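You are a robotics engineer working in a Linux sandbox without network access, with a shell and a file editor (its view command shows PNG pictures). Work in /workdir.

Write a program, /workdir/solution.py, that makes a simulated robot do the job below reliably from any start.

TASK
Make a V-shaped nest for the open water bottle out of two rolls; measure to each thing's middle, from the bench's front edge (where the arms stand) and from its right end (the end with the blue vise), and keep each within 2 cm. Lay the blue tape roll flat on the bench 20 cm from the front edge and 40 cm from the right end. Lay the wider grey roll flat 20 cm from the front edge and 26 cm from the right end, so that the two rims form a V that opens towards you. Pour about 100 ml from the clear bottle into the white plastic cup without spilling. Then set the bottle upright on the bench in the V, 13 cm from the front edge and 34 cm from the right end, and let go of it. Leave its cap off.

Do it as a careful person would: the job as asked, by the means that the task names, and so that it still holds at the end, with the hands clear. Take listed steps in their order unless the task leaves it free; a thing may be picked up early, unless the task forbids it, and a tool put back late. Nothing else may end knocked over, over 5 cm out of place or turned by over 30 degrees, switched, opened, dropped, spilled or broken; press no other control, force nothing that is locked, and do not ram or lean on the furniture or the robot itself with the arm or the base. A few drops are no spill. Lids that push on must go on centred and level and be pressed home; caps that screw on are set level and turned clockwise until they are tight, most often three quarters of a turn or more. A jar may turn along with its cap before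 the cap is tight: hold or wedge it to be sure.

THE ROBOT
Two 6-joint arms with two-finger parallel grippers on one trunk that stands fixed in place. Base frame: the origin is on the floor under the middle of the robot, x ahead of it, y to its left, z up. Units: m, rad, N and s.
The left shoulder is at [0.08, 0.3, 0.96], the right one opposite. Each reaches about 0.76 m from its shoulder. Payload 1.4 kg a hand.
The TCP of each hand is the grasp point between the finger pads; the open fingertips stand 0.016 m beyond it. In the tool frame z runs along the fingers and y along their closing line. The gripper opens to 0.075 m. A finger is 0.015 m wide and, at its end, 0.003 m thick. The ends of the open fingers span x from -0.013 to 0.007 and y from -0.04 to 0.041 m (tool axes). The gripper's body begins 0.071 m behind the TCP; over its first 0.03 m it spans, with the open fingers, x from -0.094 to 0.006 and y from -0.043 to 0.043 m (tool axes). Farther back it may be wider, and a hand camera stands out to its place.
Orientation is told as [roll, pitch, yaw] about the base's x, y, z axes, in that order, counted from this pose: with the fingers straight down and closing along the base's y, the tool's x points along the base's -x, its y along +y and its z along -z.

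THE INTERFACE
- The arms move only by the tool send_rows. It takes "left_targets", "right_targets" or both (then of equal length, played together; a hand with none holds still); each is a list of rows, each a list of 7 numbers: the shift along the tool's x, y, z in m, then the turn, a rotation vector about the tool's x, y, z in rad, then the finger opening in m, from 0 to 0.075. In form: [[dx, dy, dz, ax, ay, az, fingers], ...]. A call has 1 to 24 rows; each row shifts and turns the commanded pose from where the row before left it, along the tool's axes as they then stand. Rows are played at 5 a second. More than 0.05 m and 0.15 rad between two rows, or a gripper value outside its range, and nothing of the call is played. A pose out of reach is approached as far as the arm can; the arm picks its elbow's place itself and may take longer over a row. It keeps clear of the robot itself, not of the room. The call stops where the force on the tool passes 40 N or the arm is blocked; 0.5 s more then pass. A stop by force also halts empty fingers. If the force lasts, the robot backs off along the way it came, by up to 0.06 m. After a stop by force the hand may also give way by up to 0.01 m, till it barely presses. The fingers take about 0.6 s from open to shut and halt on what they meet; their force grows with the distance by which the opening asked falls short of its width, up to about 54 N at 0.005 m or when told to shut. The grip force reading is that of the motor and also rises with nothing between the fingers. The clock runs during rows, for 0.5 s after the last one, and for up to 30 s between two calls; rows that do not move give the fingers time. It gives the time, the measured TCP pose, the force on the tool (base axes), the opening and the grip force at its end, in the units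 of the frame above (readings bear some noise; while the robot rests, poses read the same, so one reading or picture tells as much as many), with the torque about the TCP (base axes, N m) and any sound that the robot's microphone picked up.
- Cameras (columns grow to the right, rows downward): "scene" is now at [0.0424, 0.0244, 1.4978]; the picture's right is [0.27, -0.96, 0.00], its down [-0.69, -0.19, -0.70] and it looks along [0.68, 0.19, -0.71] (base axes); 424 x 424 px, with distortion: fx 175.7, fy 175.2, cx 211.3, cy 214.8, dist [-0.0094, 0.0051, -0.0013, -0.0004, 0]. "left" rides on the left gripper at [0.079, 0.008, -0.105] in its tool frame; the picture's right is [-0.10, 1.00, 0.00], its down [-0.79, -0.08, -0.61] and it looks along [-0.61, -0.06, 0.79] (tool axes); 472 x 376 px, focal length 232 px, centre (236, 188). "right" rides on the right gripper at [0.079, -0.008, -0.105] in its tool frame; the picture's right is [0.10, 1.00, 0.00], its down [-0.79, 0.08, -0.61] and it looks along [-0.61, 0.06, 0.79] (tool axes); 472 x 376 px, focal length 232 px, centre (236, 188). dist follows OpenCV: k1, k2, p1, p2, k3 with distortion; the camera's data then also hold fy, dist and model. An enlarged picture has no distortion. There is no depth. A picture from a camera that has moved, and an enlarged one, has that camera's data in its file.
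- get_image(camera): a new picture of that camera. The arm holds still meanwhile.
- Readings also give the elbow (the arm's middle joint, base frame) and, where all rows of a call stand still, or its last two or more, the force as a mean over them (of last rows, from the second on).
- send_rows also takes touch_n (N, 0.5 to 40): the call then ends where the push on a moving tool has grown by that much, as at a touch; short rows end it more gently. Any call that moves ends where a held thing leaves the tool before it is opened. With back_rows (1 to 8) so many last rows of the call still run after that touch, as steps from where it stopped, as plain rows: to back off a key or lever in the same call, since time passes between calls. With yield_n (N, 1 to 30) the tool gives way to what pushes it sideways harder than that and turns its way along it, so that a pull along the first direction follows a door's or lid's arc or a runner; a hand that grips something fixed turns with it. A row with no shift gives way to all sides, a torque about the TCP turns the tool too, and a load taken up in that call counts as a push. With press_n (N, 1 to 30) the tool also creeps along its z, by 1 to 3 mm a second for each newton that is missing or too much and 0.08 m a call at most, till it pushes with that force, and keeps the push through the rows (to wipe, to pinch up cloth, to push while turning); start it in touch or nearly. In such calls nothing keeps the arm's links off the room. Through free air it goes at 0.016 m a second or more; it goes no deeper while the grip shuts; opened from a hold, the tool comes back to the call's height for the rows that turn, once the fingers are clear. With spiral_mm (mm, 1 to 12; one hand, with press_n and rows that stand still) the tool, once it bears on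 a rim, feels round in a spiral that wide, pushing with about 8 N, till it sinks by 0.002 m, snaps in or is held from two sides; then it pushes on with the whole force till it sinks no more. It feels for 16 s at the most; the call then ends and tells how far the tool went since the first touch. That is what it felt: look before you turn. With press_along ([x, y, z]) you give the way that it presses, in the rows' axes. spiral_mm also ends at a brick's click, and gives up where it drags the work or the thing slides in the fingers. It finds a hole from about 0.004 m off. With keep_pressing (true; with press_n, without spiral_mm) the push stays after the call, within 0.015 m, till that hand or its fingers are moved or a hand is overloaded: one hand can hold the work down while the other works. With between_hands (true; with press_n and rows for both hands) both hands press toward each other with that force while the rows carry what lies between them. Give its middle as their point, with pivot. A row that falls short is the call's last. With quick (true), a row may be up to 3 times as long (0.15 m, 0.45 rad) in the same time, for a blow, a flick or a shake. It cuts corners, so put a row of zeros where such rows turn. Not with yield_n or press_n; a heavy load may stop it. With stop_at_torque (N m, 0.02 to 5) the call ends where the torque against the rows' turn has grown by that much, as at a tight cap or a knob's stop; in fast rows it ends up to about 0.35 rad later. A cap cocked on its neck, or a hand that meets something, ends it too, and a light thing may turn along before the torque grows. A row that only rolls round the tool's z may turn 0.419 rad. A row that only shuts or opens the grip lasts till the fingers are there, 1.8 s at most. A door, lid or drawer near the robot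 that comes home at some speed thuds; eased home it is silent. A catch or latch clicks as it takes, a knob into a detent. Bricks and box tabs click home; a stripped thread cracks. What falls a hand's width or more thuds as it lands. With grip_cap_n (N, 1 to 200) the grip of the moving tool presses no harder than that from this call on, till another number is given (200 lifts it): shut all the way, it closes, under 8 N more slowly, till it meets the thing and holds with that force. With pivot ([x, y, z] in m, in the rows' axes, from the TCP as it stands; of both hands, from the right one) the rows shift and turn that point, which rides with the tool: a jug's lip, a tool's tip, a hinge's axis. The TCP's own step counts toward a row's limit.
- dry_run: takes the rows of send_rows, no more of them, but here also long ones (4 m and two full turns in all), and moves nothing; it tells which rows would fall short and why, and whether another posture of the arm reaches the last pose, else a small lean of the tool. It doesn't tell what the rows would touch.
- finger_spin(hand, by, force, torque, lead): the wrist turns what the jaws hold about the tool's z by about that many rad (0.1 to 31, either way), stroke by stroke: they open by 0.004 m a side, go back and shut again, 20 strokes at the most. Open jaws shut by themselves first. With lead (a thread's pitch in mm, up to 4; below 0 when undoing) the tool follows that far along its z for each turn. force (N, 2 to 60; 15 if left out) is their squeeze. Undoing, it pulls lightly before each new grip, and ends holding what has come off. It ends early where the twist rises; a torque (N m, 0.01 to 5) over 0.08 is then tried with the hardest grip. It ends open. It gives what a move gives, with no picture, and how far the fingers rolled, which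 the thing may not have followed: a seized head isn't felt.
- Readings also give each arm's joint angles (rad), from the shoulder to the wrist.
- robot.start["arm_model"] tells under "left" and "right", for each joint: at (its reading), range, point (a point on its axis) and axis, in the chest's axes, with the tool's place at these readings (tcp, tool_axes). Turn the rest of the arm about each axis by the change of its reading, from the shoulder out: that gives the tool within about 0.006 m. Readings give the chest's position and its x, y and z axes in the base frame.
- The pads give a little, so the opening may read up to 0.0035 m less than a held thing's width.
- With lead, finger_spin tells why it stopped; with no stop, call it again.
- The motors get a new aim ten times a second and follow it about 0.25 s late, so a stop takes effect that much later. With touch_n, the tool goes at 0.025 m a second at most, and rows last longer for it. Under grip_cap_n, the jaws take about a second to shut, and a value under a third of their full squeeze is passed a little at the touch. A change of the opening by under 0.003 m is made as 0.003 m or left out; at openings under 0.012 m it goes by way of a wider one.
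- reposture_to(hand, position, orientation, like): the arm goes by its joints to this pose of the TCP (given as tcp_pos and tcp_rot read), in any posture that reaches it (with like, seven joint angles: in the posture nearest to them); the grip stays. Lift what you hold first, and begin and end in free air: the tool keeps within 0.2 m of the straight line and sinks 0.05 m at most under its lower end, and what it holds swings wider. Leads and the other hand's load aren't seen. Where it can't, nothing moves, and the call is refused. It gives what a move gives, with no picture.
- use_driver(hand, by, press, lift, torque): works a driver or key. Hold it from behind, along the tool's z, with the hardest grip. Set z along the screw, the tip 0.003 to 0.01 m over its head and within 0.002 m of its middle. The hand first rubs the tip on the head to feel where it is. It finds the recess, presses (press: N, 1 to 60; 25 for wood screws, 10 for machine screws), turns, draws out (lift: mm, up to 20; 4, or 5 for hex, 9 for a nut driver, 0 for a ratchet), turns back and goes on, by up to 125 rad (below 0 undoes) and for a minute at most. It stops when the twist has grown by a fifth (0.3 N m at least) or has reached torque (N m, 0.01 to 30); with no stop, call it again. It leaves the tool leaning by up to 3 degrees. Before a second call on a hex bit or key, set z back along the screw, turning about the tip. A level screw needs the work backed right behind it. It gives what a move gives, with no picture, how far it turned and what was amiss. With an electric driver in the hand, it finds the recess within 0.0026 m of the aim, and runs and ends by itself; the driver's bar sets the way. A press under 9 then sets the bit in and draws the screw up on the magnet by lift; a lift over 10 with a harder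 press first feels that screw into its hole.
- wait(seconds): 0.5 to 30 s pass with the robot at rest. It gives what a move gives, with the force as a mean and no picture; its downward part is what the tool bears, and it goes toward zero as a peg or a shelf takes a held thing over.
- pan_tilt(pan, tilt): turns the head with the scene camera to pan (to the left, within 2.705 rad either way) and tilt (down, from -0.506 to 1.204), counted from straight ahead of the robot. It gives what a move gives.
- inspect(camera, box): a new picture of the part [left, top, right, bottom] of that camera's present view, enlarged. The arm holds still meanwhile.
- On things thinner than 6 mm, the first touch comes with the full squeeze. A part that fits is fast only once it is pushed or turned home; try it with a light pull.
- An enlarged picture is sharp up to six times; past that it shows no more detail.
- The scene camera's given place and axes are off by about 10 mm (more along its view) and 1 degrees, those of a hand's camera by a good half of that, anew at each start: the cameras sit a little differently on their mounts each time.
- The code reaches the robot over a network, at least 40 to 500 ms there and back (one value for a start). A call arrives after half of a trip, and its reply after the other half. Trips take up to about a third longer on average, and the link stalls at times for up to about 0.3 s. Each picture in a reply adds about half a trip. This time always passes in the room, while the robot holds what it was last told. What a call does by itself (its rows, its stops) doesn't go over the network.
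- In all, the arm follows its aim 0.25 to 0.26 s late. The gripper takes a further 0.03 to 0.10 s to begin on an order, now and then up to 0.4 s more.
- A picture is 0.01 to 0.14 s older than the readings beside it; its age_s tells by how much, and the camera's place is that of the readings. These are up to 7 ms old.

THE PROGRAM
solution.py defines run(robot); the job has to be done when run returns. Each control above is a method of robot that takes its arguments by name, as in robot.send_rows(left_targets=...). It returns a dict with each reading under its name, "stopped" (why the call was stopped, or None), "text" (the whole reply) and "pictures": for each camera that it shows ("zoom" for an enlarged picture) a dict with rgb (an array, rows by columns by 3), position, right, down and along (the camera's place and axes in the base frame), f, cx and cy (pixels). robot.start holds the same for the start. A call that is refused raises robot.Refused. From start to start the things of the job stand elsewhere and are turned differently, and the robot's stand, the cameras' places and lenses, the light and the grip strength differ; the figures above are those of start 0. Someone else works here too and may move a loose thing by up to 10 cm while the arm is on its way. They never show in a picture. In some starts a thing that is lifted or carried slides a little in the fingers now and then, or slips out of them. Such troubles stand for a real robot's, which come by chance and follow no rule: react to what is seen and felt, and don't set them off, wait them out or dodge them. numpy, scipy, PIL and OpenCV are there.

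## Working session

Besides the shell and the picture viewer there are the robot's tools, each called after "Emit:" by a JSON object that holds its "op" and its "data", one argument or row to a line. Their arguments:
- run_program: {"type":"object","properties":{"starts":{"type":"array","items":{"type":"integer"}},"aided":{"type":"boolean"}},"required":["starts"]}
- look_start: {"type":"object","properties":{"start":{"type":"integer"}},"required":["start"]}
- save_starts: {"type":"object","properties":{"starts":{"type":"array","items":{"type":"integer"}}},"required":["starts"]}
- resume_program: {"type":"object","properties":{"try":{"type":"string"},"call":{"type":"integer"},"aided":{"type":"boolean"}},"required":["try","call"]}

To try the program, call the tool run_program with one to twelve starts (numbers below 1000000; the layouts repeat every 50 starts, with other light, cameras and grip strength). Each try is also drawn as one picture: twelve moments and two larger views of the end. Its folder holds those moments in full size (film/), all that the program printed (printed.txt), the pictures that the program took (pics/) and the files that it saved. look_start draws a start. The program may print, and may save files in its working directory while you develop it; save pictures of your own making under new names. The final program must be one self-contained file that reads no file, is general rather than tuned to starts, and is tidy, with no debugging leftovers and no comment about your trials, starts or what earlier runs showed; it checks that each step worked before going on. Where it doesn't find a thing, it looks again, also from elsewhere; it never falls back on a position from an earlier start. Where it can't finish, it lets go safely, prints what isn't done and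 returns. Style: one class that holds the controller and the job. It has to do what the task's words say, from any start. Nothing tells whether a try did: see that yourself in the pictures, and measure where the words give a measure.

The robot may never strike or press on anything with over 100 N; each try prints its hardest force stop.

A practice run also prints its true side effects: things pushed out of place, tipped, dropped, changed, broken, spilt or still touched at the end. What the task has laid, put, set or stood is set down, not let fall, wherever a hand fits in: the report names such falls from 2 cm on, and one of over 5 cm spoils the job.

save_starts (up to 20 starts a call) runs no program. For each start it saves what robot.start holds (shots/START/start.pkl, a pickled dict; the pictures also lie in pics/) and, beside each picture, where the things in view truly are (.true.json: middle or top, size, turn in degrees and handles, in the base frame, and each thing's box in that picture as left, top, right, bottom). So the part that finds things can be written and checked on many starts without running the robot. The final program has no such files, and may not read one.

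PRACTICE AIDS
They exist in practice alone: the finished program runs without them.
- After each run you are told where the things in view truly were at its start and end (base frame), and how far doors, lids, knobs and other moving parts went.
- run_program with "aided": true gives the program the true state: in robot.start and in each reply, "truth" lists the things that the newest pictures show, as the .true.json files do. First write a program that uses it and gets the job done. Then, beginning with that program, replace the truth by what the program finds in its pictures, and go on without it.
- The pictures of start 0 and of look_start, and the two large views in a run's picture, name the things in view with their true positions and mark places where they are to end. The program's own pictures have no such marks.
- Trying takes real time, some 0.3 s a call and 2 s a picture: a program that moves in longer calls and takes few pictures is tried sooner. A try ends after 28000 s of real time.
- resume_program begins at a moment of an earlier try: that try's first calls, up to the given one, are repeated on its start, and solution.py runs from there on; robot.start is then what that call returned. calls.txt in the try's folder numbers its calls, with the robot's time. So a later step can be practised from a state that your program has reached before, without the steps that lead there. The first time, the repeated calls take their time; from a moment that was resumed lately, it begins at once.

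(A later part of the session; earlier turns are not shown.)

```bash
cd /workdir; ls; wc -l src/*.py dev/*.py
```

```text
dev
pics
runs
shots
solution.py
src
start0
tab.py
   112 src/a_head.py
   199 src/b_arm.py
   409 src/c_see.py
   278 src/d_plan.py
   233 src/e_job.py
    76 src/f_pour.py
    92 dev/ba.py
    51 dev/ba2.py
    28 dev/ba3.py
    68 dev/base.py
    21 dev/chk.py
    31 dev/kin.py
    26 dev/lg.py
     6 dev/meas.py
    12 dev/mont.py
    27 dev/off.py
    32 dev/ov.py
    24 dev/p1.py
    22 dev/p2.py
    51 dev/p3.py
    52 dev/p4.py
    76 dev/p5.py
    10 dev/plot.py
    26 dev/rec.py
    31 dev/sim.py
    13 dev/t.py
    17 dev/t1.py
    27 dev/t10.py
    10 dev/t11.py
     9 dev/t12.py
    16 dev/t2.py
     5 dev/t3.py
    22 dev/t4.py
    23 dev/t5.py
    14 dev/t6.py
    26 dev/t7.py
    28 dev/t8.py
    37 dev/t9.py
    12 dev/t_survey.py
    14 dev/tips.py
    18 dev/vp.py
  2284 total
```

```bash
cd /workdir; cat src/a_head.py src/b_arm.py
```

```text
"""Lay two rolls as a V, pour 100 ml from the bottle into the cup, stand the bottle in the V.

The hand cameras survey the bench first; that also tells how far each arm truly lies from its
readings. Then one hand works while the camera of the other watches and measures.
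Lengths are in metres and angles in radians, in the base frame.
"""
from functools import partial
from itertools import combinations, product
from types import SimpleNamespace

import cv2
import numpy as np
from scipy import ndimage, sparse
from scipy.optimize import minimize
from scipy.sparse import csgraph
from scipy.sparse.linalg import splu
from scipy.spatial import cKDTree
from scipy.spatial.transform import Rotation

# The job. Places are (from the bench's front edge, from its right end).
GOALS = {"tape": (0.20, 0.40), "grey": (0.20, 0.26), "bottle": (0.13, 0.34)}
TOLERANCE = 0.02
CUP_LEEWAY = 0.05
POUR_ML = 100.0

# The bench and the things on it.
BENCH_Z = 0.86
LIPPING = 0.004  # the strip on the top's front edge, which the measures leave out
MAP_SHAPE, MAP_STEP = (125, 250), 0.004
CLUTTER_HEIGHT = 0.045
THINGS = ("tape", "grey", "cup", "bottle")
RADIUS = {"tape": 0.056, "grey": 0.070, "cup": 0.041, "bottle": 0.032}
HEIGHT = {"tape": 0.036, "grey": 0.022, "cup": 0.085, "bottle": 0.213}
HOLE = {"tape": 0.038, "grey": 0.028}
# Circles that show as edges: radius, height, and whether the far half shows too from above.
CIRCLES = {
    "tape": [(0.056, 0.036, True), (0.038, 0.036, True), (0.056, 0.0, False)],
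    "grey": [(0.070, 0.022, True), (0.028, 0.022, True), (0.070, 0.0, False)],
    "cup": [(0.041, 0.085, True), (0.039, 0.0, False)],
    "bottle": [(0.032, 0.060, False), (0.032, 0.110, False), (0.031, 0.003, False),
               (0.016, 0.192, False)],
}
# Flanks that show as edges: radius and height at their lower and at their upper end.
FLANKS = {
    "tape": [(0.056, 0.0, 0.056, 0.036)],
    "grey": [(0.070, 0.0, 0.070, 0.022)],
    "cup": [(0.039, 0.0, 0.041, 0.085)],
    "bottle": [(0.032, 0.01, 0.032, 0.06), (0.032, 0.06, 0.032, 0.11), (0.032, 0.11, 0.032, 0.14)],
}

# How each thing is held: how far from its middle and how high, the jaws' opening before and their
# width and force on it, its weight, the tool's pitches in degrees (best first), and the way in as
# steps (back, up) from there. Rolls and cup are pinched by the wall.
FROM_ABOVE = ((0.04, 0.065), (0.0, 0.055), (0.0, 0.0))
FROM_BEHIND = ((0.085, 0.025), (0.06, 0.0), (0.0, 0.0))
HOLDS = {
    "tape": SimpleNamespace(wall=0.047, height=0.022, opening=0.05, width=0.021, force=40, weight=1.0,
                            pitches=(42, 35, 48, 28, 54, 60), way=FROM_ABOVE),
    "grey": SimpleNamespace(wall=0.049, height=0.019, opening=0.07, width=0.040, force=50, weight=1.5,
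                            pitches=(32, 40, 25, 47, 54), way=FROM_ABOVE),
    "cup": SimpleNamespace(wall=0.0395, height=0.072, opening=0.04, width=0.0055, force=20, weight=0.2,
                           pitches=(45, 52, 36, 58, 64), way=FROM_ABOVE),
    "bottle": SimpleNamespace(wall=0.0, height=0.105, opening=0.075, width=0.062, force=40, weight=4.0,
                              pitches=(80, 73, 66, 58, 50), way=FROM_BEHIND),
}
CUP_FLOOR, CUP_INSIDE = 0.003, 0.038
LIFT = 0.012
POUR_REACH = 0.127
BOTTLE_BALLS = np.array([[0.012, 0.034], [0.045, 0.034], [0.08, 0.034], [0.115, 0.034], [0.145, 0.032],
                         [0.175, 0.022], [0.2, 0.016]])
ROOM = 0.008

# The arms. Joints: swing, shoulder, elbow, wrist pitch, wrist yaw, roll.
HANDS = ("left", "right")
OTHER = {"left": "right", "right": "left"}
SIDE = {"left": 1.0, "right": -1.0}
BASE = {hand: np.array([0.06, 0.3 * SIDE[hand], 0.96]) for hand in HANDS}
JOINT_MIN = np.array([-1.4, -1.5, 0.3, -1.53, -1.53, -2.05])
JOINT_MAX = np.array([1.4, 2.05, 3.05, 1.53, 1.53, 2.05])
STIFFNESS = np.array([80.0, 80.0, 80.0, 10.0, 10.0, 10.0])
FRICTION = np.radians([0.2, 0.5, 0.55, 0.5, 0.2, 0.25])
OPEN = 0.075
EX, EY, EZ = np.eye(3)
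FINGERS_AHEAD = np.array([[0.0, 0.0, 1.0], [0.0, 1.0, 0.0], [-1.0, 0.0, 0.0]])
# Balls that fill out the hand, in tool axes: x, y, z, radius. A finger's y counts from its pad.
FINGER_BALLS = np.array([
    [-0.003, 0.002, 0.009, 0.008], [-0.004, 0.003, -0.003, 0.010], [-0.006, 0.005, -0.018, 0.012],
    [-0.024, 0.004, -0.018, 0.012], [-0.006, 0.008, -0.034, 0.013], [-0.036, 0.006, -0.036, 0.015],
    [-0.006, 0.011, -0.050, 0.014], [-0.052, 0.009, -0.052, 0.016], [-0.005, 0.014, -0.068, 0.015],
    [-0.030, 0.014, -0.068, 0.016], [-0.056, 0.014, -0.070, 0.016], [-0.080, 0.014, -0.074, 0.017]])
PALM_BALLS = np.array(
    [[x, y, -0.089, 0.02] for x in (-0.01, -0.044, -0.078) for y in (-0.03, 0.0, 0.03)]
    + [[-0.044, 0.0, z, 0.04] for z in (-0.13, -0.165, -0.2)])
CAMERA_BALLS = np.array([[0.04, 0.0, -0.11, 0.012], [0.082, 0.0, -0.11, 0.022]])

# An arm's faults, and how large they may be: joint offsets, its camera's shift and turn, its shift.
FAULT_SPREAD = np.array([0.01] * 3 + [0.04] * 3 + [0.007] * 3 + [0.01] * 3 + [0.012, 0.005, 0.005])
PLAY_SPREAD = 0.005
ANCHOR = np.array([-0.4, 0.0, 1.2])

# Postures of the right arm, mirrored for the left, that look at the bench from above it.
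SURVEY = np.array([
    [0.10, -0.26, 1.48, 1.34, 0.48, 0.16],
    [0.60, -0.33, 1.29, 1.42, 0.00, 0.23],
    [0.42, -0.22, 1.06, 1.39, -0.41, -0.83],
    [0.85, -0.24, 1.35, 1.38, -0.70, -1.77],
    [0.10, 0.45, 0.95, 0.55, 0.00, -0.60],
    [0.03, 0.10, 0.88, 1.42, 1.02, 1.08],
    [0.10, -0.15, 0.65, 1.42, 0.65, 1.88],
])


class NestJob:
    """The controller and the job."""

    def __init__(self, robot):
        self.robot = robot
        self.reading = robot.start
        self.random = np.random.default_rng(0)
        self.opening = dict.fromkeys(HANDS, OPEN)
        self.load = dict.fromkeys(HANDS, 0.0)
        self.aim, self.command, self.slack, self.trim, self.mount = {}, {}, {}, {}, {}
        for hand in HANDS:
            self.take_over(hand)
            tcp, axes = self.tool_reading(hand)
            picture = robot.start["pictures"][hand]
            lens = np.array([picture["right"], picture["down"], picture["along"]]).T
            self.mount[hand] = (axes.T @ (picture["position"] - tcp),
                                Rotation.from_matrix(axes.T @ lens).as_matrix())
        self.fault = {hand: np.zeros(15) for hand in HANDS}
        self.bench = np.zeros(3)
        self.place, self.final = {}, {}
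        self.cup_home, self.cup_leeway = None, CUP_LEEWAY
        self.held = None
        self.poured = 0.0

    # ------------------------------------------------------------------ kinematics

    @staticmethod
    def turn(vector):
        """Rotation matrices of rotation vectors."""
        vector = np.asarray(vector, float)
        angle = np.linalg.norm(vector, axis=-1)[..., None, None]
        skew = np.cross(np.eye(3), vector[..., None, :])
        return (np.eye(3) + np.sinc(angle / np.pi) * skew
                + 0.5 * np.sinc(angle / (2 * np.pi)) ** 2 * (skew @ skew))

    def about(self, axis, angle):
        return self.turn(np.multiply.outer(angle, axis))

    def attitude(self, heading, pitch):
        """Tool axes with level jaws; at pitch 0 the fingers point straight down."""
        return self.about(EZ, heading) @ self.about(EY, np.pi / 2 - pitch) @ FINGERS_AHEAD

    def forward(self, hand, joints):
        """The TCP, the tool's axes, the elbow and the wrist at these joint angles."""
        swing, shoulder, bend, pitch, yaw, roll = np.moveaxis(joints, -1, 0)
        axes = self.about(EZ, swing)
        point = BASE[hand] + axes @ [0.02, 0, 0]
        axes = axes @ self.about(EY, shoulder)
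        elbow = point + axes @ [0, 0, 0.264]
        axes = axes @ self.about(EY, bend - np.pi / 2)
        wrist = elbow + axes @ [0.245, 0, 0.06]
        axes = axes @ self.about(EY, pitch)
        point = wrist + axes @ [0.074, 0, 0]
        axes = axes @ self.about(EZ, yaw) @ self.about(EX, roll)
        return point + axes @ [0.1663, 0, -0.044], axes @ FINGERS_AHEAD, elbow, wrist

    def inverse(self, hand, tcp, axes):
        """Joint angles for a tool pose; out of reach, the elbow comes out straight or folded."""
        x, y, z = np.moveaxis(tcp - axes @ [0.044, 0, 0.1663] - BASE[hand], -1, 0)
        swing = np.arctan2(y, x)
        rest = self.about(EZ, -swing) @ axes @ FINGERS_AHEAD.T
        yaw = np.arcsin(np.clip(rest[..., 1, 0], -1, 1))
        slope = np.arctan2(-rest[..., 2, 0], rest[..., 0, 0])
        rest = self.about(EZ, -yaw) @ self.about(EY, -slope) @ rest
        roll = np.arctan2(rest[..., 2, 1], rest[..., 1, 1])
        out = np.hypot(x, y) - 0.02 - 0.074 * np.cos(slope)
        rise = z + 0.074 * np.sin(slope)
        upper, lower = 0.264, np.hypot(0.245, 0.06)
        knee = np.arccos(np.clip((out ** 2 + rise ** 2 - upper ** 2 - lower ** 2)
                                 / (2 * upper * lower), -1, 1))
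        shoulder = (np.arctan2(out, rise)
                    - np.arctan2(lower * np.sin(knee), upper + lower * np.cos(knee)))
        bend = knee + np.arctan2(0.06, 0.245)
        return np.stack([swing, shoulder, bend, slope - shoulder - bend + np.pi / 2, yaw, roll], -1)

    def tool_reading(self, hand):
        turned = Rotation.from_euler("xyz", self.reading[hand + "_tcp_rot"]).as_matrix()
        return np.array(self.reading[hand + "_tcp_pos"]), turned @ np.diag([-1.0, 1.0, -1.0])

    def joints(self, hand):
        """The joint angles as the motors read them."""
        return self.inverse(hand, *self.tool_reading(hand))

    def pose_at(self, hand, joints):
        """Where the tool truly is when the motors read these angles."""
        tcp, axes = self.forward(hand, joints + self.fault[hand][:6])[:2]
        return tcp + self.fault[hand][12:], axes

    def joints_for(self, hand, tcp, axes):
        """What the motors must read for the tool to be truly at this pose."""
        return self.inverse(hand, tcp - self.fault[hand][12:], axes) - self.fault[hand][:6]

    def sag(self, hand, joints):
        """How far each joint gives for a newton of weight in the hand."""
        probes = joints[..., None, :] + 1e-5 * np.eye(7, 6, -1)
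        height = self.forward(hand, probes)[0][..., 2]
        return (height[..., 1:] - height[..., :1]) / 1e-5 / STIFFNESS

    # ------------------------------------------------------------------ motion

    def take_over(self, hand):
        """Go on from where the arm is, as the robot does after a stop."""
        self.aim[hand] = self.command[hand] = self.joints(hand)
        self.slack[hand], self.trim[hand] = np.zeros(6), np.zeros(6)

    def rows_along(self, hand, path, load):
        """Rows that lead the soft joints along a path, allowing for friction and for the load."""
        commands = [self.command[hand]]
        loads = np.linspace(self.load[hand], load, len(path) + 1)[1:]
        for aim, lift in zip(path, loads[:, None] * self.sag(hand, path)):
            step = aim - self.aim[hand]
            self.slack[hand] = np.clip(self.slack[hand] + step / 0.003, -1, 1)
            if not load:
                self.trim[hand] = self.trim[hand] * np.exp(-np.abs(step).max() / 0.2)
            self.aim[hand] = aim
            lead = FRICTION * self.slack[hand] + self.trim[hand] + lift
            commands.append(np.clip(aim + lead, JOINT_MIN, JOINT_MAX))
        self.command[hand], self.load[hand] = commands[-1], load
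        while True:
            tcp, axes = self.forward(hand, np.array(commands))[:2]
            shifts = np.einsum("nji,nj->ni", axes[:-1], np.diff(tcp, axis=0))
            turns = Rotation.from_matrix(axes[:-1].transpose(0, 2, 1) @ axes[1:]).as_rotvec()
            size = np.maximum(np.linalg.norm(shifts, axis=1) / 0.048,
                              np.linalg.norm(turns, axis=1) / 0.145)
            if size.max() < 1:
                return np.hstack([shifts, turns]).tolist()
            at = size.argmax()
            commands.insert(at + 1, (commands[at] + commands[at + 1]) / 2)

    def play(self, paths, load=None, rest=1, **options):
        """Lead each hand along its joint path; `load` is the weight it carries by the end."""
        rows = {hand: self.rows_along(hand, np.atleast_2d(path),
                                      self.load[hand] if load is None else load)
                for hand, path in paths.items()}
        count = max(map(len, rows.values())) + rest
        for hand, steps in rows.items():
            steps += [[0.0] * 6] * (count - len(steps))
            rows[hand] = [step + [float(self.opening[hand])] for step in steps]
        for first in range(0, count, 24):
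            self.reading = self.robot.send_rows(
                **{hand + "_targets": rows[hand][first:first + 24] for hand in rows}, **options)
            if self.reading["stopped"]:
                for hand in rows:
                    self.take_over(hand)
                    self.load[hand] = 0.0
                raise RuntimeError("the move was stopped: %s" % self.reading["stopped"])

    def swing(self, hand, goal, pace=0.03):
        """A path straight in the joints, with the tool going about `pace` a row."""
        start = self.aim[hand]
        tcp, axes = self.forward(hand, np.linspace(start, goal, 9))[:2]
        travel = np.linalg.norm(np.diff(tcp, axis=0), axis=1).sum()
        turned = Rotation.from_matrix(axes[:-1].transpose(0, 2, 1) @ axes[1:]).magnitude().sum()
        count = int(max(travel, turned / 3.5, np.abs(goal - start).max() / 3.5) / pace) + 1
        return np.linspace(start, goal, count + 1)[1:]

    def line(self, hand, tcp, axes, pace):
        """A path along which the tool goes straight to a pose, about `pace` a row."""
        start, facing = self.pose_at(hand, self.aim[hand])
        twist = Rotation.from_matrix(axes @ facing.T).as_rotvec()
        count = int(max(np.linalg.norm(tcp - start), np.linalg.norm(twist) / 4) / pace) + 1
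        share = np.linspace(0, 1, count + 1)[1:, None]
        return self.joints_for(hand, start + share * (tcp - start),
                               self.turn(share * twist) @ facing)


    def correct(self, hand):
        """Add most of what the joints lack to their next commands."""
        lack = self.aim[hand] - self.joints(hand)
        self.trim[hand] = np.clip(self.trim[hand] + 0.8 * lack, -0.05, 0.05)

    def settle(self, hand, within):
        """Nudge the arm in free air until the tool is where it should be."""
        for _ in range(6):
            joints = np.array([self.aim[hand], self.joints(hand)])
            if np.linalg.norm(np.subtract(*self.pose_at(hand, joints)[0])) < within and np.ptp(joints, axis=0).max() < 8 * within:
                return
            self.correct(hand)
            self.play({hand: self.aim[hand]})

    def creep(self, hand, path, stride=4):
        """Follow a path closely, correcting the joints every few rows."""
        for first in range(0, len(path), stride):
            if first:
                self.correct(hand)
            self.play({hand: path[first:first + stride]})

    def travel(self, hand, goal):
        """Take an empty hand to a posture through free air."""
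        if np.abs(goal - self.aim[hand]).max() > 1e-6:
            self.play({hand: self.swing(hand, self.route(hand, goal))}, rest=0)
            self.play({hand: self.swing(hand, goal)}, rest=2)
            if np.abs(self.joints(hand) - goal).max() > 0.12:
                self.take_over(hand)
                raise RuntimeError("the %s arm fell short of its aim" % hand)

    def set_jaws(self, hand, opening, **options):
        self.opening[hand] = opening
        self.play({hand: self.aim[hand]}, rest=5, **options)
```

```bash
cd /workdir; cat src/c_see.py
```

```text
    # ------------------------------------------------------------------ pictures

    def camera_at(self, hand, joints, fault):
        """The place and the axes (right, down, along) of a hand's camera."""
        tcp, axes = self.forward(hand, joints + fault[:6])[:2]
        shift, lens = self.mount[hand]
        return tcp + fault[12:] + axes @ (shift + fault[6:9]), axes @ self.turn(fault[9:12]) @ lens

    @staticmethod
    def project(view, points):
        """The pixels of points; what lies behind the camera falls far outside the picture."""
        local = (points - view.eye) @ view.axes
        return view.centre + view.focal * local[..., :2] / np.maximum(local[..., 2:], 1e-4)

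    @staticmethod
    def hand_balls(opening):
        """The balls of the fingers, the palm and the camera, in that order."""
        finger = FINGER_BALLS + [0, opening / 2, 0, 0]
        return np.vstack([finger, finger * [1, -1, 1, 1], PALM_BALLS, CAMERA_BALLS])

    def arm_balls(self, hand, joints, opening):
        """The middles and the radii of balls that fill out the hand and the forearm."""
        tcp, axes, elbow, wrist = self.forward(hand, joints + self.fault[hand][:6])
        balls = self.hand_balls(opening)
        middles = tcp[..., None, :] + balls[:, :3] @ np.swapaxes(axes, -1, -2)
        forearm = np.linspace(wrist, elbow, 6, axis=-2)
        return (np.concatenate([middles, forearm], -2) + self.fault[hand][12:],
                np.concatenate([balls[:, 3], np.full(6, 0.045)]))

    def photograph(self, hand):
        """A picture from a hand, with its camera's pose by the readings."""
        picture = self.robot.get_image(camera=hand)["pictures"][hand]
        view = self.prepare(picture)
        view.hand, view.joints, view.play, view.close_ups = hand, self.joints(hand), np.zeros(6), {}
        view.arms = {arm: (self.joints(arm), self.reading[arm + "_gripper_width"]) for arm in HANDS}
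        view.eye, view.axes = self.camera_at(hand, view.joints, self.fault[hand])
        self.mask_arms(view)
        grey = cv2.cvtColor(picture["rgb"], cv2.COLOR_RGB2GRAY)
        spots, looks = cv2.SIFT_create(contrastThreshold=0.02).detectAndCompute(
            grey, view.free.astype(np.uint8))
        view.spots = np.array([spot.pt for spot in spots]).reshape(-1, 2) - 0.25
        view.looks = np.sqrt(looks / looks.sum(1, keepdims=True)) if spots else np.zeros((0, 128))
        return view

    def close_up(self, view, name):
        """An enlarged picture of a thing, taken while the camera is still where it took the view."""
        pixels = self.project(view, self.outline(name, self.place[name], view.eye, 24)[0])
        frame = np.array(view.free.shape[::-1])
        size = frame * np.clip(1.25 * (np.ptp(pixels, axis=0) / frame).max(), 1 / 6, 1)
        corner = np.clip((pixels.min(0) + pixels.max(0) - size) / 2, 0, frame - size)
        box = np.concatenate([corner, corner + size]).astype(int).tolist()
        close = self.prepare(self.robot.inspect(camera=view.hand, box=box)["pictures"]["zoom"])
        grid = np.stack(np.indices(close.grain.shape)[::-1], -1)
        close.free = self.lookup(view.free, view.centre + (grid - close.centre) * view.focal / close.focal)
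        close.free[[0, -1]] = close.free[:, [0, -1]] = False
        close.eye, close.axes = view.eye, view.axes
        return close

    @staticmethod
    def prepare(picture):
        """A smoothed picture, and the direction of its edges as a doubled angle."""
        image = cv2.GaussianBlur(picture["rgb"].astype(np.float32), (0, 0), 0.7)
        slope = (cv2.Sobel(image, -1, 1, 0) + 1j * cv2.Sobel(image, -1, 0, 1)) / 8
        square = ndimage.gaussian_filter((slope ** 2).sum(2), 1.0)
        power = ndimage.gaussian_filter((np.abs(slope) ** 2).sum(2), 1.0)
        return SimpleNamespace(image=image, grain=square / (power + 25.0), focal=picture["f"],
                               centre=np.array([picture["cx"], picture["cy"]]))

    def mask_arms(self, view):
        """Mark the pixels that neither arm covers."""
        free = np.ones(view.image.shape[:2], np.uint8)
        for hand, (joints, opening) in view.arms.items():
            middles, radii = self.arm_balls(hand, joints, opening)
            count = 2 * len(FINGER_BALLS) if hand == view.hand else None
            depths = (middles - view.eye) @ view.axes[:, 2]
            for pixel, depth, radius in list(zip(self.project(view, middles), depths, radii))[:count]:
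                if depth > 0.03:
                    cv2.circle(free, tuple(map(int, pixel)), int(view.focal * radius / depth) + 3, 0, -1)
        free[[0, 1, -2, -1]] = free[:, [0, 1, -2, -1]] = free[275:, 75:-75] = 0
        view.free = free > 0

    @staticmethod
    def lookup(table, pixels):
        """The entries of a picture-shaped table at pixels, from its border where they miss it."""
        columns, rows = np.moveaxis(np.rint(pixels), -1, 0)
        return table[np.clip(rows, 0, table.shape[0] - 1).astype(int),
                     np.clip(columns, 0, table.shape[1] - 1).astype(int)]

    def unhidden(self, eye, points, but=()):
        """Which points none of the known things hides from the eye."""
        seen = np.ones(points.shape[:-1], bool)
        ray = eye - points
        for name, place in self.place.items():
            if name not in but:
                top = np.clip((BENCH_Z + HEIGHT[name] - points[..., 2]) / ray[..., 2], 0, 1)
                top[ray[..., 2] < 0] = 1
                apart = place - points[..., :2]
                share = np.clip((apart * ray[..., :2]).sum(-1) / (ray[..., :2] ** 2).sum(-1), 0, top)
                miss = np.linalg.norm(apart - share[..., None] * ray[..., :2], axis=-1)
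                seen &= (top == 0) | (miss > RADIUS[name] + 0.003)
        return seen

    def fingertips(self, views):
        """Where the open fingers end in one hand's pictures, as (tool points, pixels)."""
        bright = np.log(np.max([view.image.max(2) for view in views], axis=0) + 20)
        shift, lens = self.mount[views[0].hand]
        camera = SimpleNamespace(eye=shift, axes=lens, focal=views[0].focal, centre=views[0].centre)
        tips, pixels = [], []
        for side in (1, -1):
            wedge = np.array([[-0.001, 0.0, 0.016], [-0.001, 0.002, 0.016], [0.007, 0.008, -0.015],
                              [-0.028, 0.0, -0.015]])
            wedge = (wedge + [0, OPEN / 2, 0]) * [1, side, 1]
            corners = self.project(camera, wedge)
            column, row = corners[0].astype(int)
            pattern = np.full((29, 29), 255, np.uint8)
            cv2.fillConvexPoly(pattern, np.int32((corners - [column - 14, row - 8]) * 16), 0, cv2.LINE_AA, 4)
            fit = cv2.matchTemplate(bright[row - 38:row + 51, column - 44:column + 45],
                                    np.float32(pattern), cv2.TM_CCOEFF_NORMED)
            _, best, _, at = cv2.minMaxLoc(cv2.resize(fit, None, fx=5, fy=5, interpolation=cv2.INTER_CUBIC))
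            if best > 0.7:
                tips.append([0.003, side * OPEN / 2, 0.018])
                pixels.append(corners[0] + (np.array(at) - 2) / 5 - 30)
        return np.reshape(tips, (-1, 3)), np.reshape(pixels, (-1, 2))

    # ------------------------------------------------------------------ outlines

    @staticmethod
    def outline(name, places, eye, count):
        """Points on the edges that a thing shows to the eye, and the edges' directions there."""
        toward = eye[:2] - places
        bearing = np.arctan2(toward[..., 1:], toward[..., :1])
        distance = np.linalg.norm(toward, axis=-1, keepdims=True)
        parts = []
        for radius, height, whole in CIRCLES[name]:
            whole = whole and eye[2] > BENCH_Z + height + 0.01
            share = np.linspace(-1, 1, count if whole else count // 2, endpoint=False) + 1 / count
            angle = bearing + share * (np.pi if whole else 1.3)
            parts.append(np.broadcast_arrays(angle, radius, height, 0.0, 1.0, 0.0))
        for low_radius, low, high_radius, high in FLANKS[name]:
            share = np.linspace(0.1, 0.9, max(2, int(count * (high - low) / 0.3)))
            radius = low_radius + share * (high_radius - low_radius)
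            for side in (1, -1):
                angle = bearing + side * np.arccos(np.minimum(radius / distance, 1))
                parts.append(np.broadcast_arrays(angle, radius, low + share * (high - low),
                                                 (high_radius - low_radius) / (high - low), 0.0, 1.0))
        angle, radius, height, flare, around, up = np.concatenate(parts, axis=-1)
        cos, sin = np.cos(angle), np.sin(angle)
        return (np.stack([places[..., :1] + radius * cos, places[..., 1:] + radius * sin,
                          BENCH_Z + height], -1),
                np.stack([flare * cos - around * sin, flare * sin + around * cos, up], -1))

    def on_bench(self, measures, bench=None):
        """Base-frame places for distances from the front edge and from the right end."""
        front, end, skew = self.bench if bench is None else bench
        return [front, end] + np.asarray(measures) @ self.about(EZ, skew)[:2, :2].T

    @staticmethod
    def raised(places, height=0.0):
        places = np.asarray(places)
        return np.concatenate([places, np.full(places.shape[:-1] + (1,), BENCH_Z + height)], -1)

    def agreement(self, view, points, directions, but=()):
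        """How well the picture's edges run along an outline at each point, and which show."""
        pixels = self.project(view, points)
        along = (self.project(view, points + 1e-4 * directions) - pixels) @ [1, 1j]
        seen = self.lookup(view.free, pixels) & self.unhidden(view.eye, points, but)
        across = -along.conj() / (along + 1e-12)
        return (self.lookup(view.grain, pixels) * across).real * seen, seen

    def search(self, name, views, middle, reach, step, but=()):
        """The place within `reach` of `middle` that best fits a thing's outline, and how well."""
        offsets = [np.arange(-half, half + step / 2, step) for half in np.broadcast_to(reach, 2)]
        places = middle + np.stack(np.meshgrid(*offsets, indexing="ij"), -1)
        total = weight = 0.0
        for view in views:
            fit, seen = self.agreement(view, *self.outline(name, places, view.eye, 24), (name, *but))
            total = total + fit.mean(-1)
            weight = weight + seen.mean(-1)
        score = total / np.maximum(weight, 0.4 * len(views))
        best = np.unravel_index(score.argmax(), score.shape)
        return places[best], score[best]

    def edge_points(self, view, points, directions, but, reach):
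        """For the outline's points that show: the nearest strong edge's pixel and its normal."""
        pixels = self.project(view, points)
        along = self.project(view, points + 1e-4 * directions) - pixels
        normals = along[:, ::-1] * [-1, 1] / (np.linalg.norm(along, axis=1, keepdims=True) + 1e-12)
        offsets = np.arange(-reach - 0.5, reach + 0.6, 0.25)
        probes = pixels[:, None] + offsets[:, None] * normals[:, None]
        profile = cv2.remap(view.image, np.float32(probes), None, cv2.INTER_CUBIC)
        strength = np.linalg.norm(profile[:, 4:] - profile[:, :-4], axis=2)
        offsets = offsets[2:-2]
        peaks = strength == ndimage.maximum_filter1d(strength, 5, axis=1)
        best = (peaks * np.sqrt(strength) * np.exp(-(offsets / reach) ** 2)).argmax(1)
        inner, each = np.clip(best, 1, len(offsets) - 2), np.arange(len(points))
        before, peak, after = (strength[each, inner + step] for step in (-1, 0, 1))
        fine = offsets[inner] + 0.125 * (after - before) / (2 * peak - before - after + 1e-6)
        good = ((best == inner) & (peak > 6) & self.lookup(view.free, pixels)
                & self.unhidden(view.eye, points, but))
        return good, pixels + fine[:, None] * normals, normals

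    def gather_edges(self, views, names, reach):
        """Edges of the bench and the named things: view, owner, point on it, pixel and normal."""
        found = []
        for index, view in enumerate(views):
            for owner, name in enumerate(names):
                close = view.close_ups.get(name, view)
                close.eye, close.axes, zoom = view.eye, view.axes, close.focal / view.focal
                points, directions = self.outline(name, self.place[name], view.eye, 48)
                good, pixels, normals = self.edge_points(close, points, directions, (name,),
                                                         reach * zoom ** 0.6)
                pixels = view.centre + (pixels - close.centre) / zoom
                points[:, :2] -= self.place[name]
                found.append(np.c_[np.tile([index, owner], (len(good), 1)), points, pixels, normals][good])
            for axis, length in enumerate((0.5, 0.9)):
                measures = np.outer(np.arange(0.01, length, 0.015), np.eye(2)[axis])
                good, pixels, normals = self.edge_points(
                    view, self.raised(self.on_bench(measures)), np.eye(3)[axis], (), reach)
                found.append(np.c_[np.tile([index, -1], (len(good), 1)), self.raised(measures),
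                                   pixels, normals][good])
        found = np.vstack(found)
        return found[:, 0].astype(int), found[:, 1].astype(int), found[:, 2:5], found[:, 5:7], found[:, 7:]

    # ------------------------------------------------------------------ calibration

    @staticmethod
    def pair_up(looks, others):
        """Indices of the spots in two sets that look like each other and like no third."""
        if min(len(looks), len(others)) < 2:
            return np.zeros(0, int), np.zeros(0, int)
        unlike = 1 - looks @ others.T
        best = unlike.argmin(1)
        first, second = np.partition(unlike, 1, axis=1)[:, :2].T
        good = (first < 0.56 * second) & (unlike.argmin(0)[best] == np.arange(len(best)))
        return np.flatnonzero(good), best[good]

    def track(self, views):
        """Landmarks that three views or more show: for each sighting its view, spot and landmark."""
        starts = np.cumsum([0] + [len(view.spots) for view in views])
        links = [np.zeros((2, 0), int)]
        for i, one in enumerate(views):
            for k, two in enumerate(views[:i]):
                ours, theirs = self.pair_up(one.looks, two.looks)
                if len(ours) >= 15:
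                    _, good = cv2.findEssentialMat(one.spots[ours], two.spots[theirs], one.focal,
                                                   tuple(one.centre), cv2.RANSAC, 0.999, 1.0)
                    if good is not None and (good > 0).sum() >= 15:
                        links.append(np.array([starts[i] + ours, starts[k] + theirs])[:, good[:, 0] > 0])
        links = np.hstack(links)
        graph = sparse.coo_matrix((np.ones(links.shape[1]), tuple(links)), (starts[-1],) * 2)
        groups = csgraph.connected_components(graph, directed=False)[1]
        owner = np.repeat(np.arange(len(views)), np.diff(starts))
        sightings = np.bincount(groups)
        distinct = np.bincount(np.unique(np.c_[groups, owner], axis=0)[:, 0])
        keep = np.flatnonzero(((sightings >= 3) & (sightings == distinct))[groups])
        _, first, landmark = np.unique(groups[keep], return_index=True, return_inverse=True)
        spots = np.vstack([view.spots for view in views])[keep]
        self.looks = np.vstack([view.looks for view in views])[keep], landmark
        guesses = np.array([views[index].eye + views[index].axes
                            @ np.append((spot - views[index].centre) / views[index].focal, 1)
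                            for index, spot in zip(owner[keep][first], spots[first])]) - ANCHOR
        self.landmarks = np.c_[guesses[:, 1:], np.ones(len(guesses))] / np.maximum(guesses[:, :1], 0.1)
        return owner[keep], landmark, spots

    @staticmethod
    def rays_to(landmarks, eyes):
        """A landmark is kept as its two slopes and its inverse depth, seen from ANCHOR along x."""
        return np.c_[np.ones(len(landmarks)), landmarks[:, :2]] + landmarks[:, 2:] * (ANCHOR - eyes)

    def adjust(self, views, sightings, names, schedule, tips=None):
        """Fit the cameras' poses and the named things' places to landmarks and edges.

        Each round of the schedule gives the pixels by which landmarks and edges may be off. With
        `tips` this is the survey: the arms' faults, the bench and the landmarks are fitted too.
        """
        survey = tips is not None
        seen_in, landmark, spots = sightings
        joints = np.array([view.joints for view in views])
        left = np.array([view.hand == "left" for view in views])
        focal, centre = views[0].focal, views[0].centre
        state = np.concatenate([self.fault["left"], self.fault["right"], self.bench,
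                                *[self.place[name] for name in names], *[view.play for view in views]])
        spread = np.concatenate([np.tile(FAULT_SPREAD, 2) * survey, np.array([0.1, 0.1, 0.01]) * survey,
                                 np.full(2 * len(names), 0.05 if survey else 0.004), np.full(6 * len(views), PLAY_SPREAD)])
        places = slice(33, 33 + 2 * len(names))
        expected = np.zeros(len(state))
        expected[30:32], expected[places] = state[30:32], state[places]
        free = np.flatnonzero(spread)

        def cameras(state):
            eyes, axes = np.zeros((len(views), 3)), np.zeros((len(views), 3, 3))
            truly = joints + state[places.stop:].reshape(-1, 6)
            for hand, own, fault in zip(HANDS, (left, ~left), (state[:15], state[15:30])):
                eyes[own], axes[own] = self.camera_at(hand, truly[own], fault)
            return eyes, axes

        def pixels_of(rays, axes):
            local = np.einsum("...i,...ij->...j", rays, axes)
            return centre + focal * local[:, :2] / local[:, 2:]

        def misses(state, landmarks):
            eyes, axes = cameras(state)
            rays = self.rays_to(landmarks[landmark], eyes[seen_in])
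            parts = [(pixels_of(rays, axes[seen_in]) - spots).ravel()]
            if edges:
                index, owner, points, pixels, normals = edges
                points = points.copy()
                points[:, :2] += np.append(state[places], [0, 0]).reshape(-1, 2)[owner]
                points[owner < 0, :2] = self.on_bench(points[owner < 0, :2], state[30:33])
                parts.append(((pixels_of(points - eyes[index], axes[index]) - pixels) * normals).sum(1))
            for hand, fault in zip(HANDS, (state[:15], state[15:30])) if survey else ():
                (shift, lens), (points, pixels) = self.mount[hand], tips[hand]
                parts.append((pixels_of(points - shift - fault[6:9], self.turn(fault[9:12]) @ lens)
                              - pixels).ravel())
            return np.concatenate(parts)

        count = 2 * len(spots)
        for spot_slack, edge_reach in schedule:
            edges = edge_reach and self.gather_edges(views, names, edge_reach)
            miss = misses(state, self.landmarks)
            slopes = np.array([misses(state + nudge, self.landmarks) - miss
                               for nudge in 1e-6 * np.eye(len(state))[free]]).T / 1e-6
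            weight = np.full(len(miss), 4.0)
            weight[:count] = np.repeat(4 / (spot_slack ** 2 + (miss[:count].reshape(-1, 2) ** 2).sum(1)), 2)
            if edges:
                part = slice(count, count + len(edges[0]))
                weight[part] = 1 / ((0.2 * edge_reach) ** 2 + miss[part] ** 2)
            normal = slopes.T @ (weight[:, None] * slopes) + np.diag(spread[free] ** -2.0)
            pull = slopes.T @ (weight * miss) + (state - expected)[free] / spread[free] ** 2
            if survey:
                own = np.array([(misses(state, self.landmarks + nudge) - miss)[:count]
                                for nudge in 1e-6 * np.eye(3)]).T / 1e-6
                columns = 3 * np.repeat(landmark, 2)[:, None] + np.arange(3)
                own = sparse.csr_matrix((own.ravel(), columns.ravel(), 3 * np.arange(count + 1)))
                weighted = own.T @ sparse.diags(weight[:count])
                solve = splu((weighted @ own + 0.1 * sparse.identity(own.shape[1])).tocsc()).solve
                coupling, own_pull = weighted @ slopes[:count], weighted @ miss[:count]
                normal -= coupling.T @ solve(coupling)
                pull -= coupling.T @ solve(own_pull)
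            step = -np.linalg.solve(normal, pull)
            if survey:
                self.landmarks -= solve(own_pull + coupling @ step).reshape(-1, 3)
            state[free] += step
            self.fault = {"left": state[:15].copy(), "right": state[15:30].copy()}
            self.bench = state[30:33].copy()
            self.place.update(zip(names, state[places].reshape(-1, 2).copy()))
            for view, play, eye, axes in zip(views, state[places.stop:].reshape(-1, 6), *cameras(state)):
                view.play, view.eye, view.axes = play.copy(), eye, axes
        return np.linalg.norm(miss[:count].reshape(-1, 2), axis=1)


    def find_bench(self, views):
        """Find the front edge and the right end of the bench, as the lines that fit best."""
        for axis, tries, span in ((0, (0.25, 0.55), (-0.2, 0.4)), (1, (-0.6, -0.1), (0.5, 0.8))):
            across, along = np.meshgrid(np.arange(*tries, 0.002), np.arange(*span, 0.015), indexing="ij")
            points = self.raised(np.stack([along, across] if axis else [across, along], -1))
            fit, seen = np.sum([self.agreement(view, points, np.eye(3)[1 - axis]) for view in views], (0, 3))
            score = fit / np.maximum(seen, 0.2 * len(views) * along.shape[1])
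            if score.max() < 0.4:
                raise RuntimeError("the edges of the bench were not found")
            self.bench[axis] = across[score.argmax(), 0]

    def map_clutter(self, views):
        """Map how far each spot of the bench is from stuff that has no part in the job."""
        measures = np.stack(np.indices(MAP_SHAPE), -1) * MAP_STEP
        points = self.raised(self.on_bench(measures))
        bare = (measures < 0.02).any(-1)
        for view in views:
            pixels = self.project(view, points)
            flat = np.log(cv2.remap(view.image, np.float32(pixels), None, cv2.INTER_LINEAR) + 20)
            detail = np.linalg.norm(cv2.Laplacian(cv2.GaussianBlur(flat, (0, 0), 0.8), -1), axis=2)
            plain = (self.lookup(view.free, pixels) & self.unhidden(view.eye, points)
                     & (ndimage.maximum_filter(detail, 2) < 0.025))
            if plain.any():
                hue = flat[..., ::2] - flat[..., 1:2]
                plain &= np.linalg.norm(hue - np.median(hue[plain], axis=0), axis=2) < 0.25
                bare |= self.large_patches(ndimage.binary_opening(plain, iterations=2), 0.013)
        for name, place in self.place.items():
            bare |= np.linalg.norm(points[..., :2] - place, axis=2) < RADIUS[name] + 0.025
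        clutter = self.large_patches(ndimage.binary_opening(~bare, np.ones((7, 7))), 0.005)
        self.clutter = ndimage.distance_transform_edt(~clutter) * MAP_STEP

    @staticmethod
    def large_patches(marked, area):
        patches = ndimage.label(marked)[0]
        return marked & (np.bincount(patches.ravel())[patches] * MAP_STEP ** 2 > area)

    def sightings_in(self, views):
        """The landmarks of the survey that show in later views, in the form that `track` gives."""
        looks, landmarks = self.looks
        found = [np.zeros((0, 4))]
        for index, view in enumerate(views):
            pixels = self.project(view, view.eye + self.rays_to(self.landmarks, view.eye))[landmarks]
            near = np.abs(view.spots[:, None] - pixels).max(2) < 10
            alike = near * (view.looks @ looks.T)
            good = alike.max(1) > 0.9
            found.append(np.c_[np.full(len(good), index), landmarks[alike.argmax(1)], view.spots][good])
        found = np.vstack(found)
        return found[:, 0].astype(int), found[:, 1].astype(int), found[:, 2:]

    def keep_fixed_landmarks(self, misses):
        """Forget the sightings that fit badly, and those of the things that will be moved."""
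        looks, landmarks = self.looks
        points = ANCHOR + self.rays_to(self.landmarks, ANCHOR) / np.maximum(self.landmarks[:, 2:], 1e-3)
        fixed = np.bincount(landmarks, misses < 1) >= 3
        for name, place in self.place.items():
            fixed &= np.linalg.norm(points[:, :2] - place, axis=1) > RADIUS[name] + 0.03
        keep = fixed[landmarks] & (misses < 1)
        self.looks = looks[keep], landmarks[keep]
```

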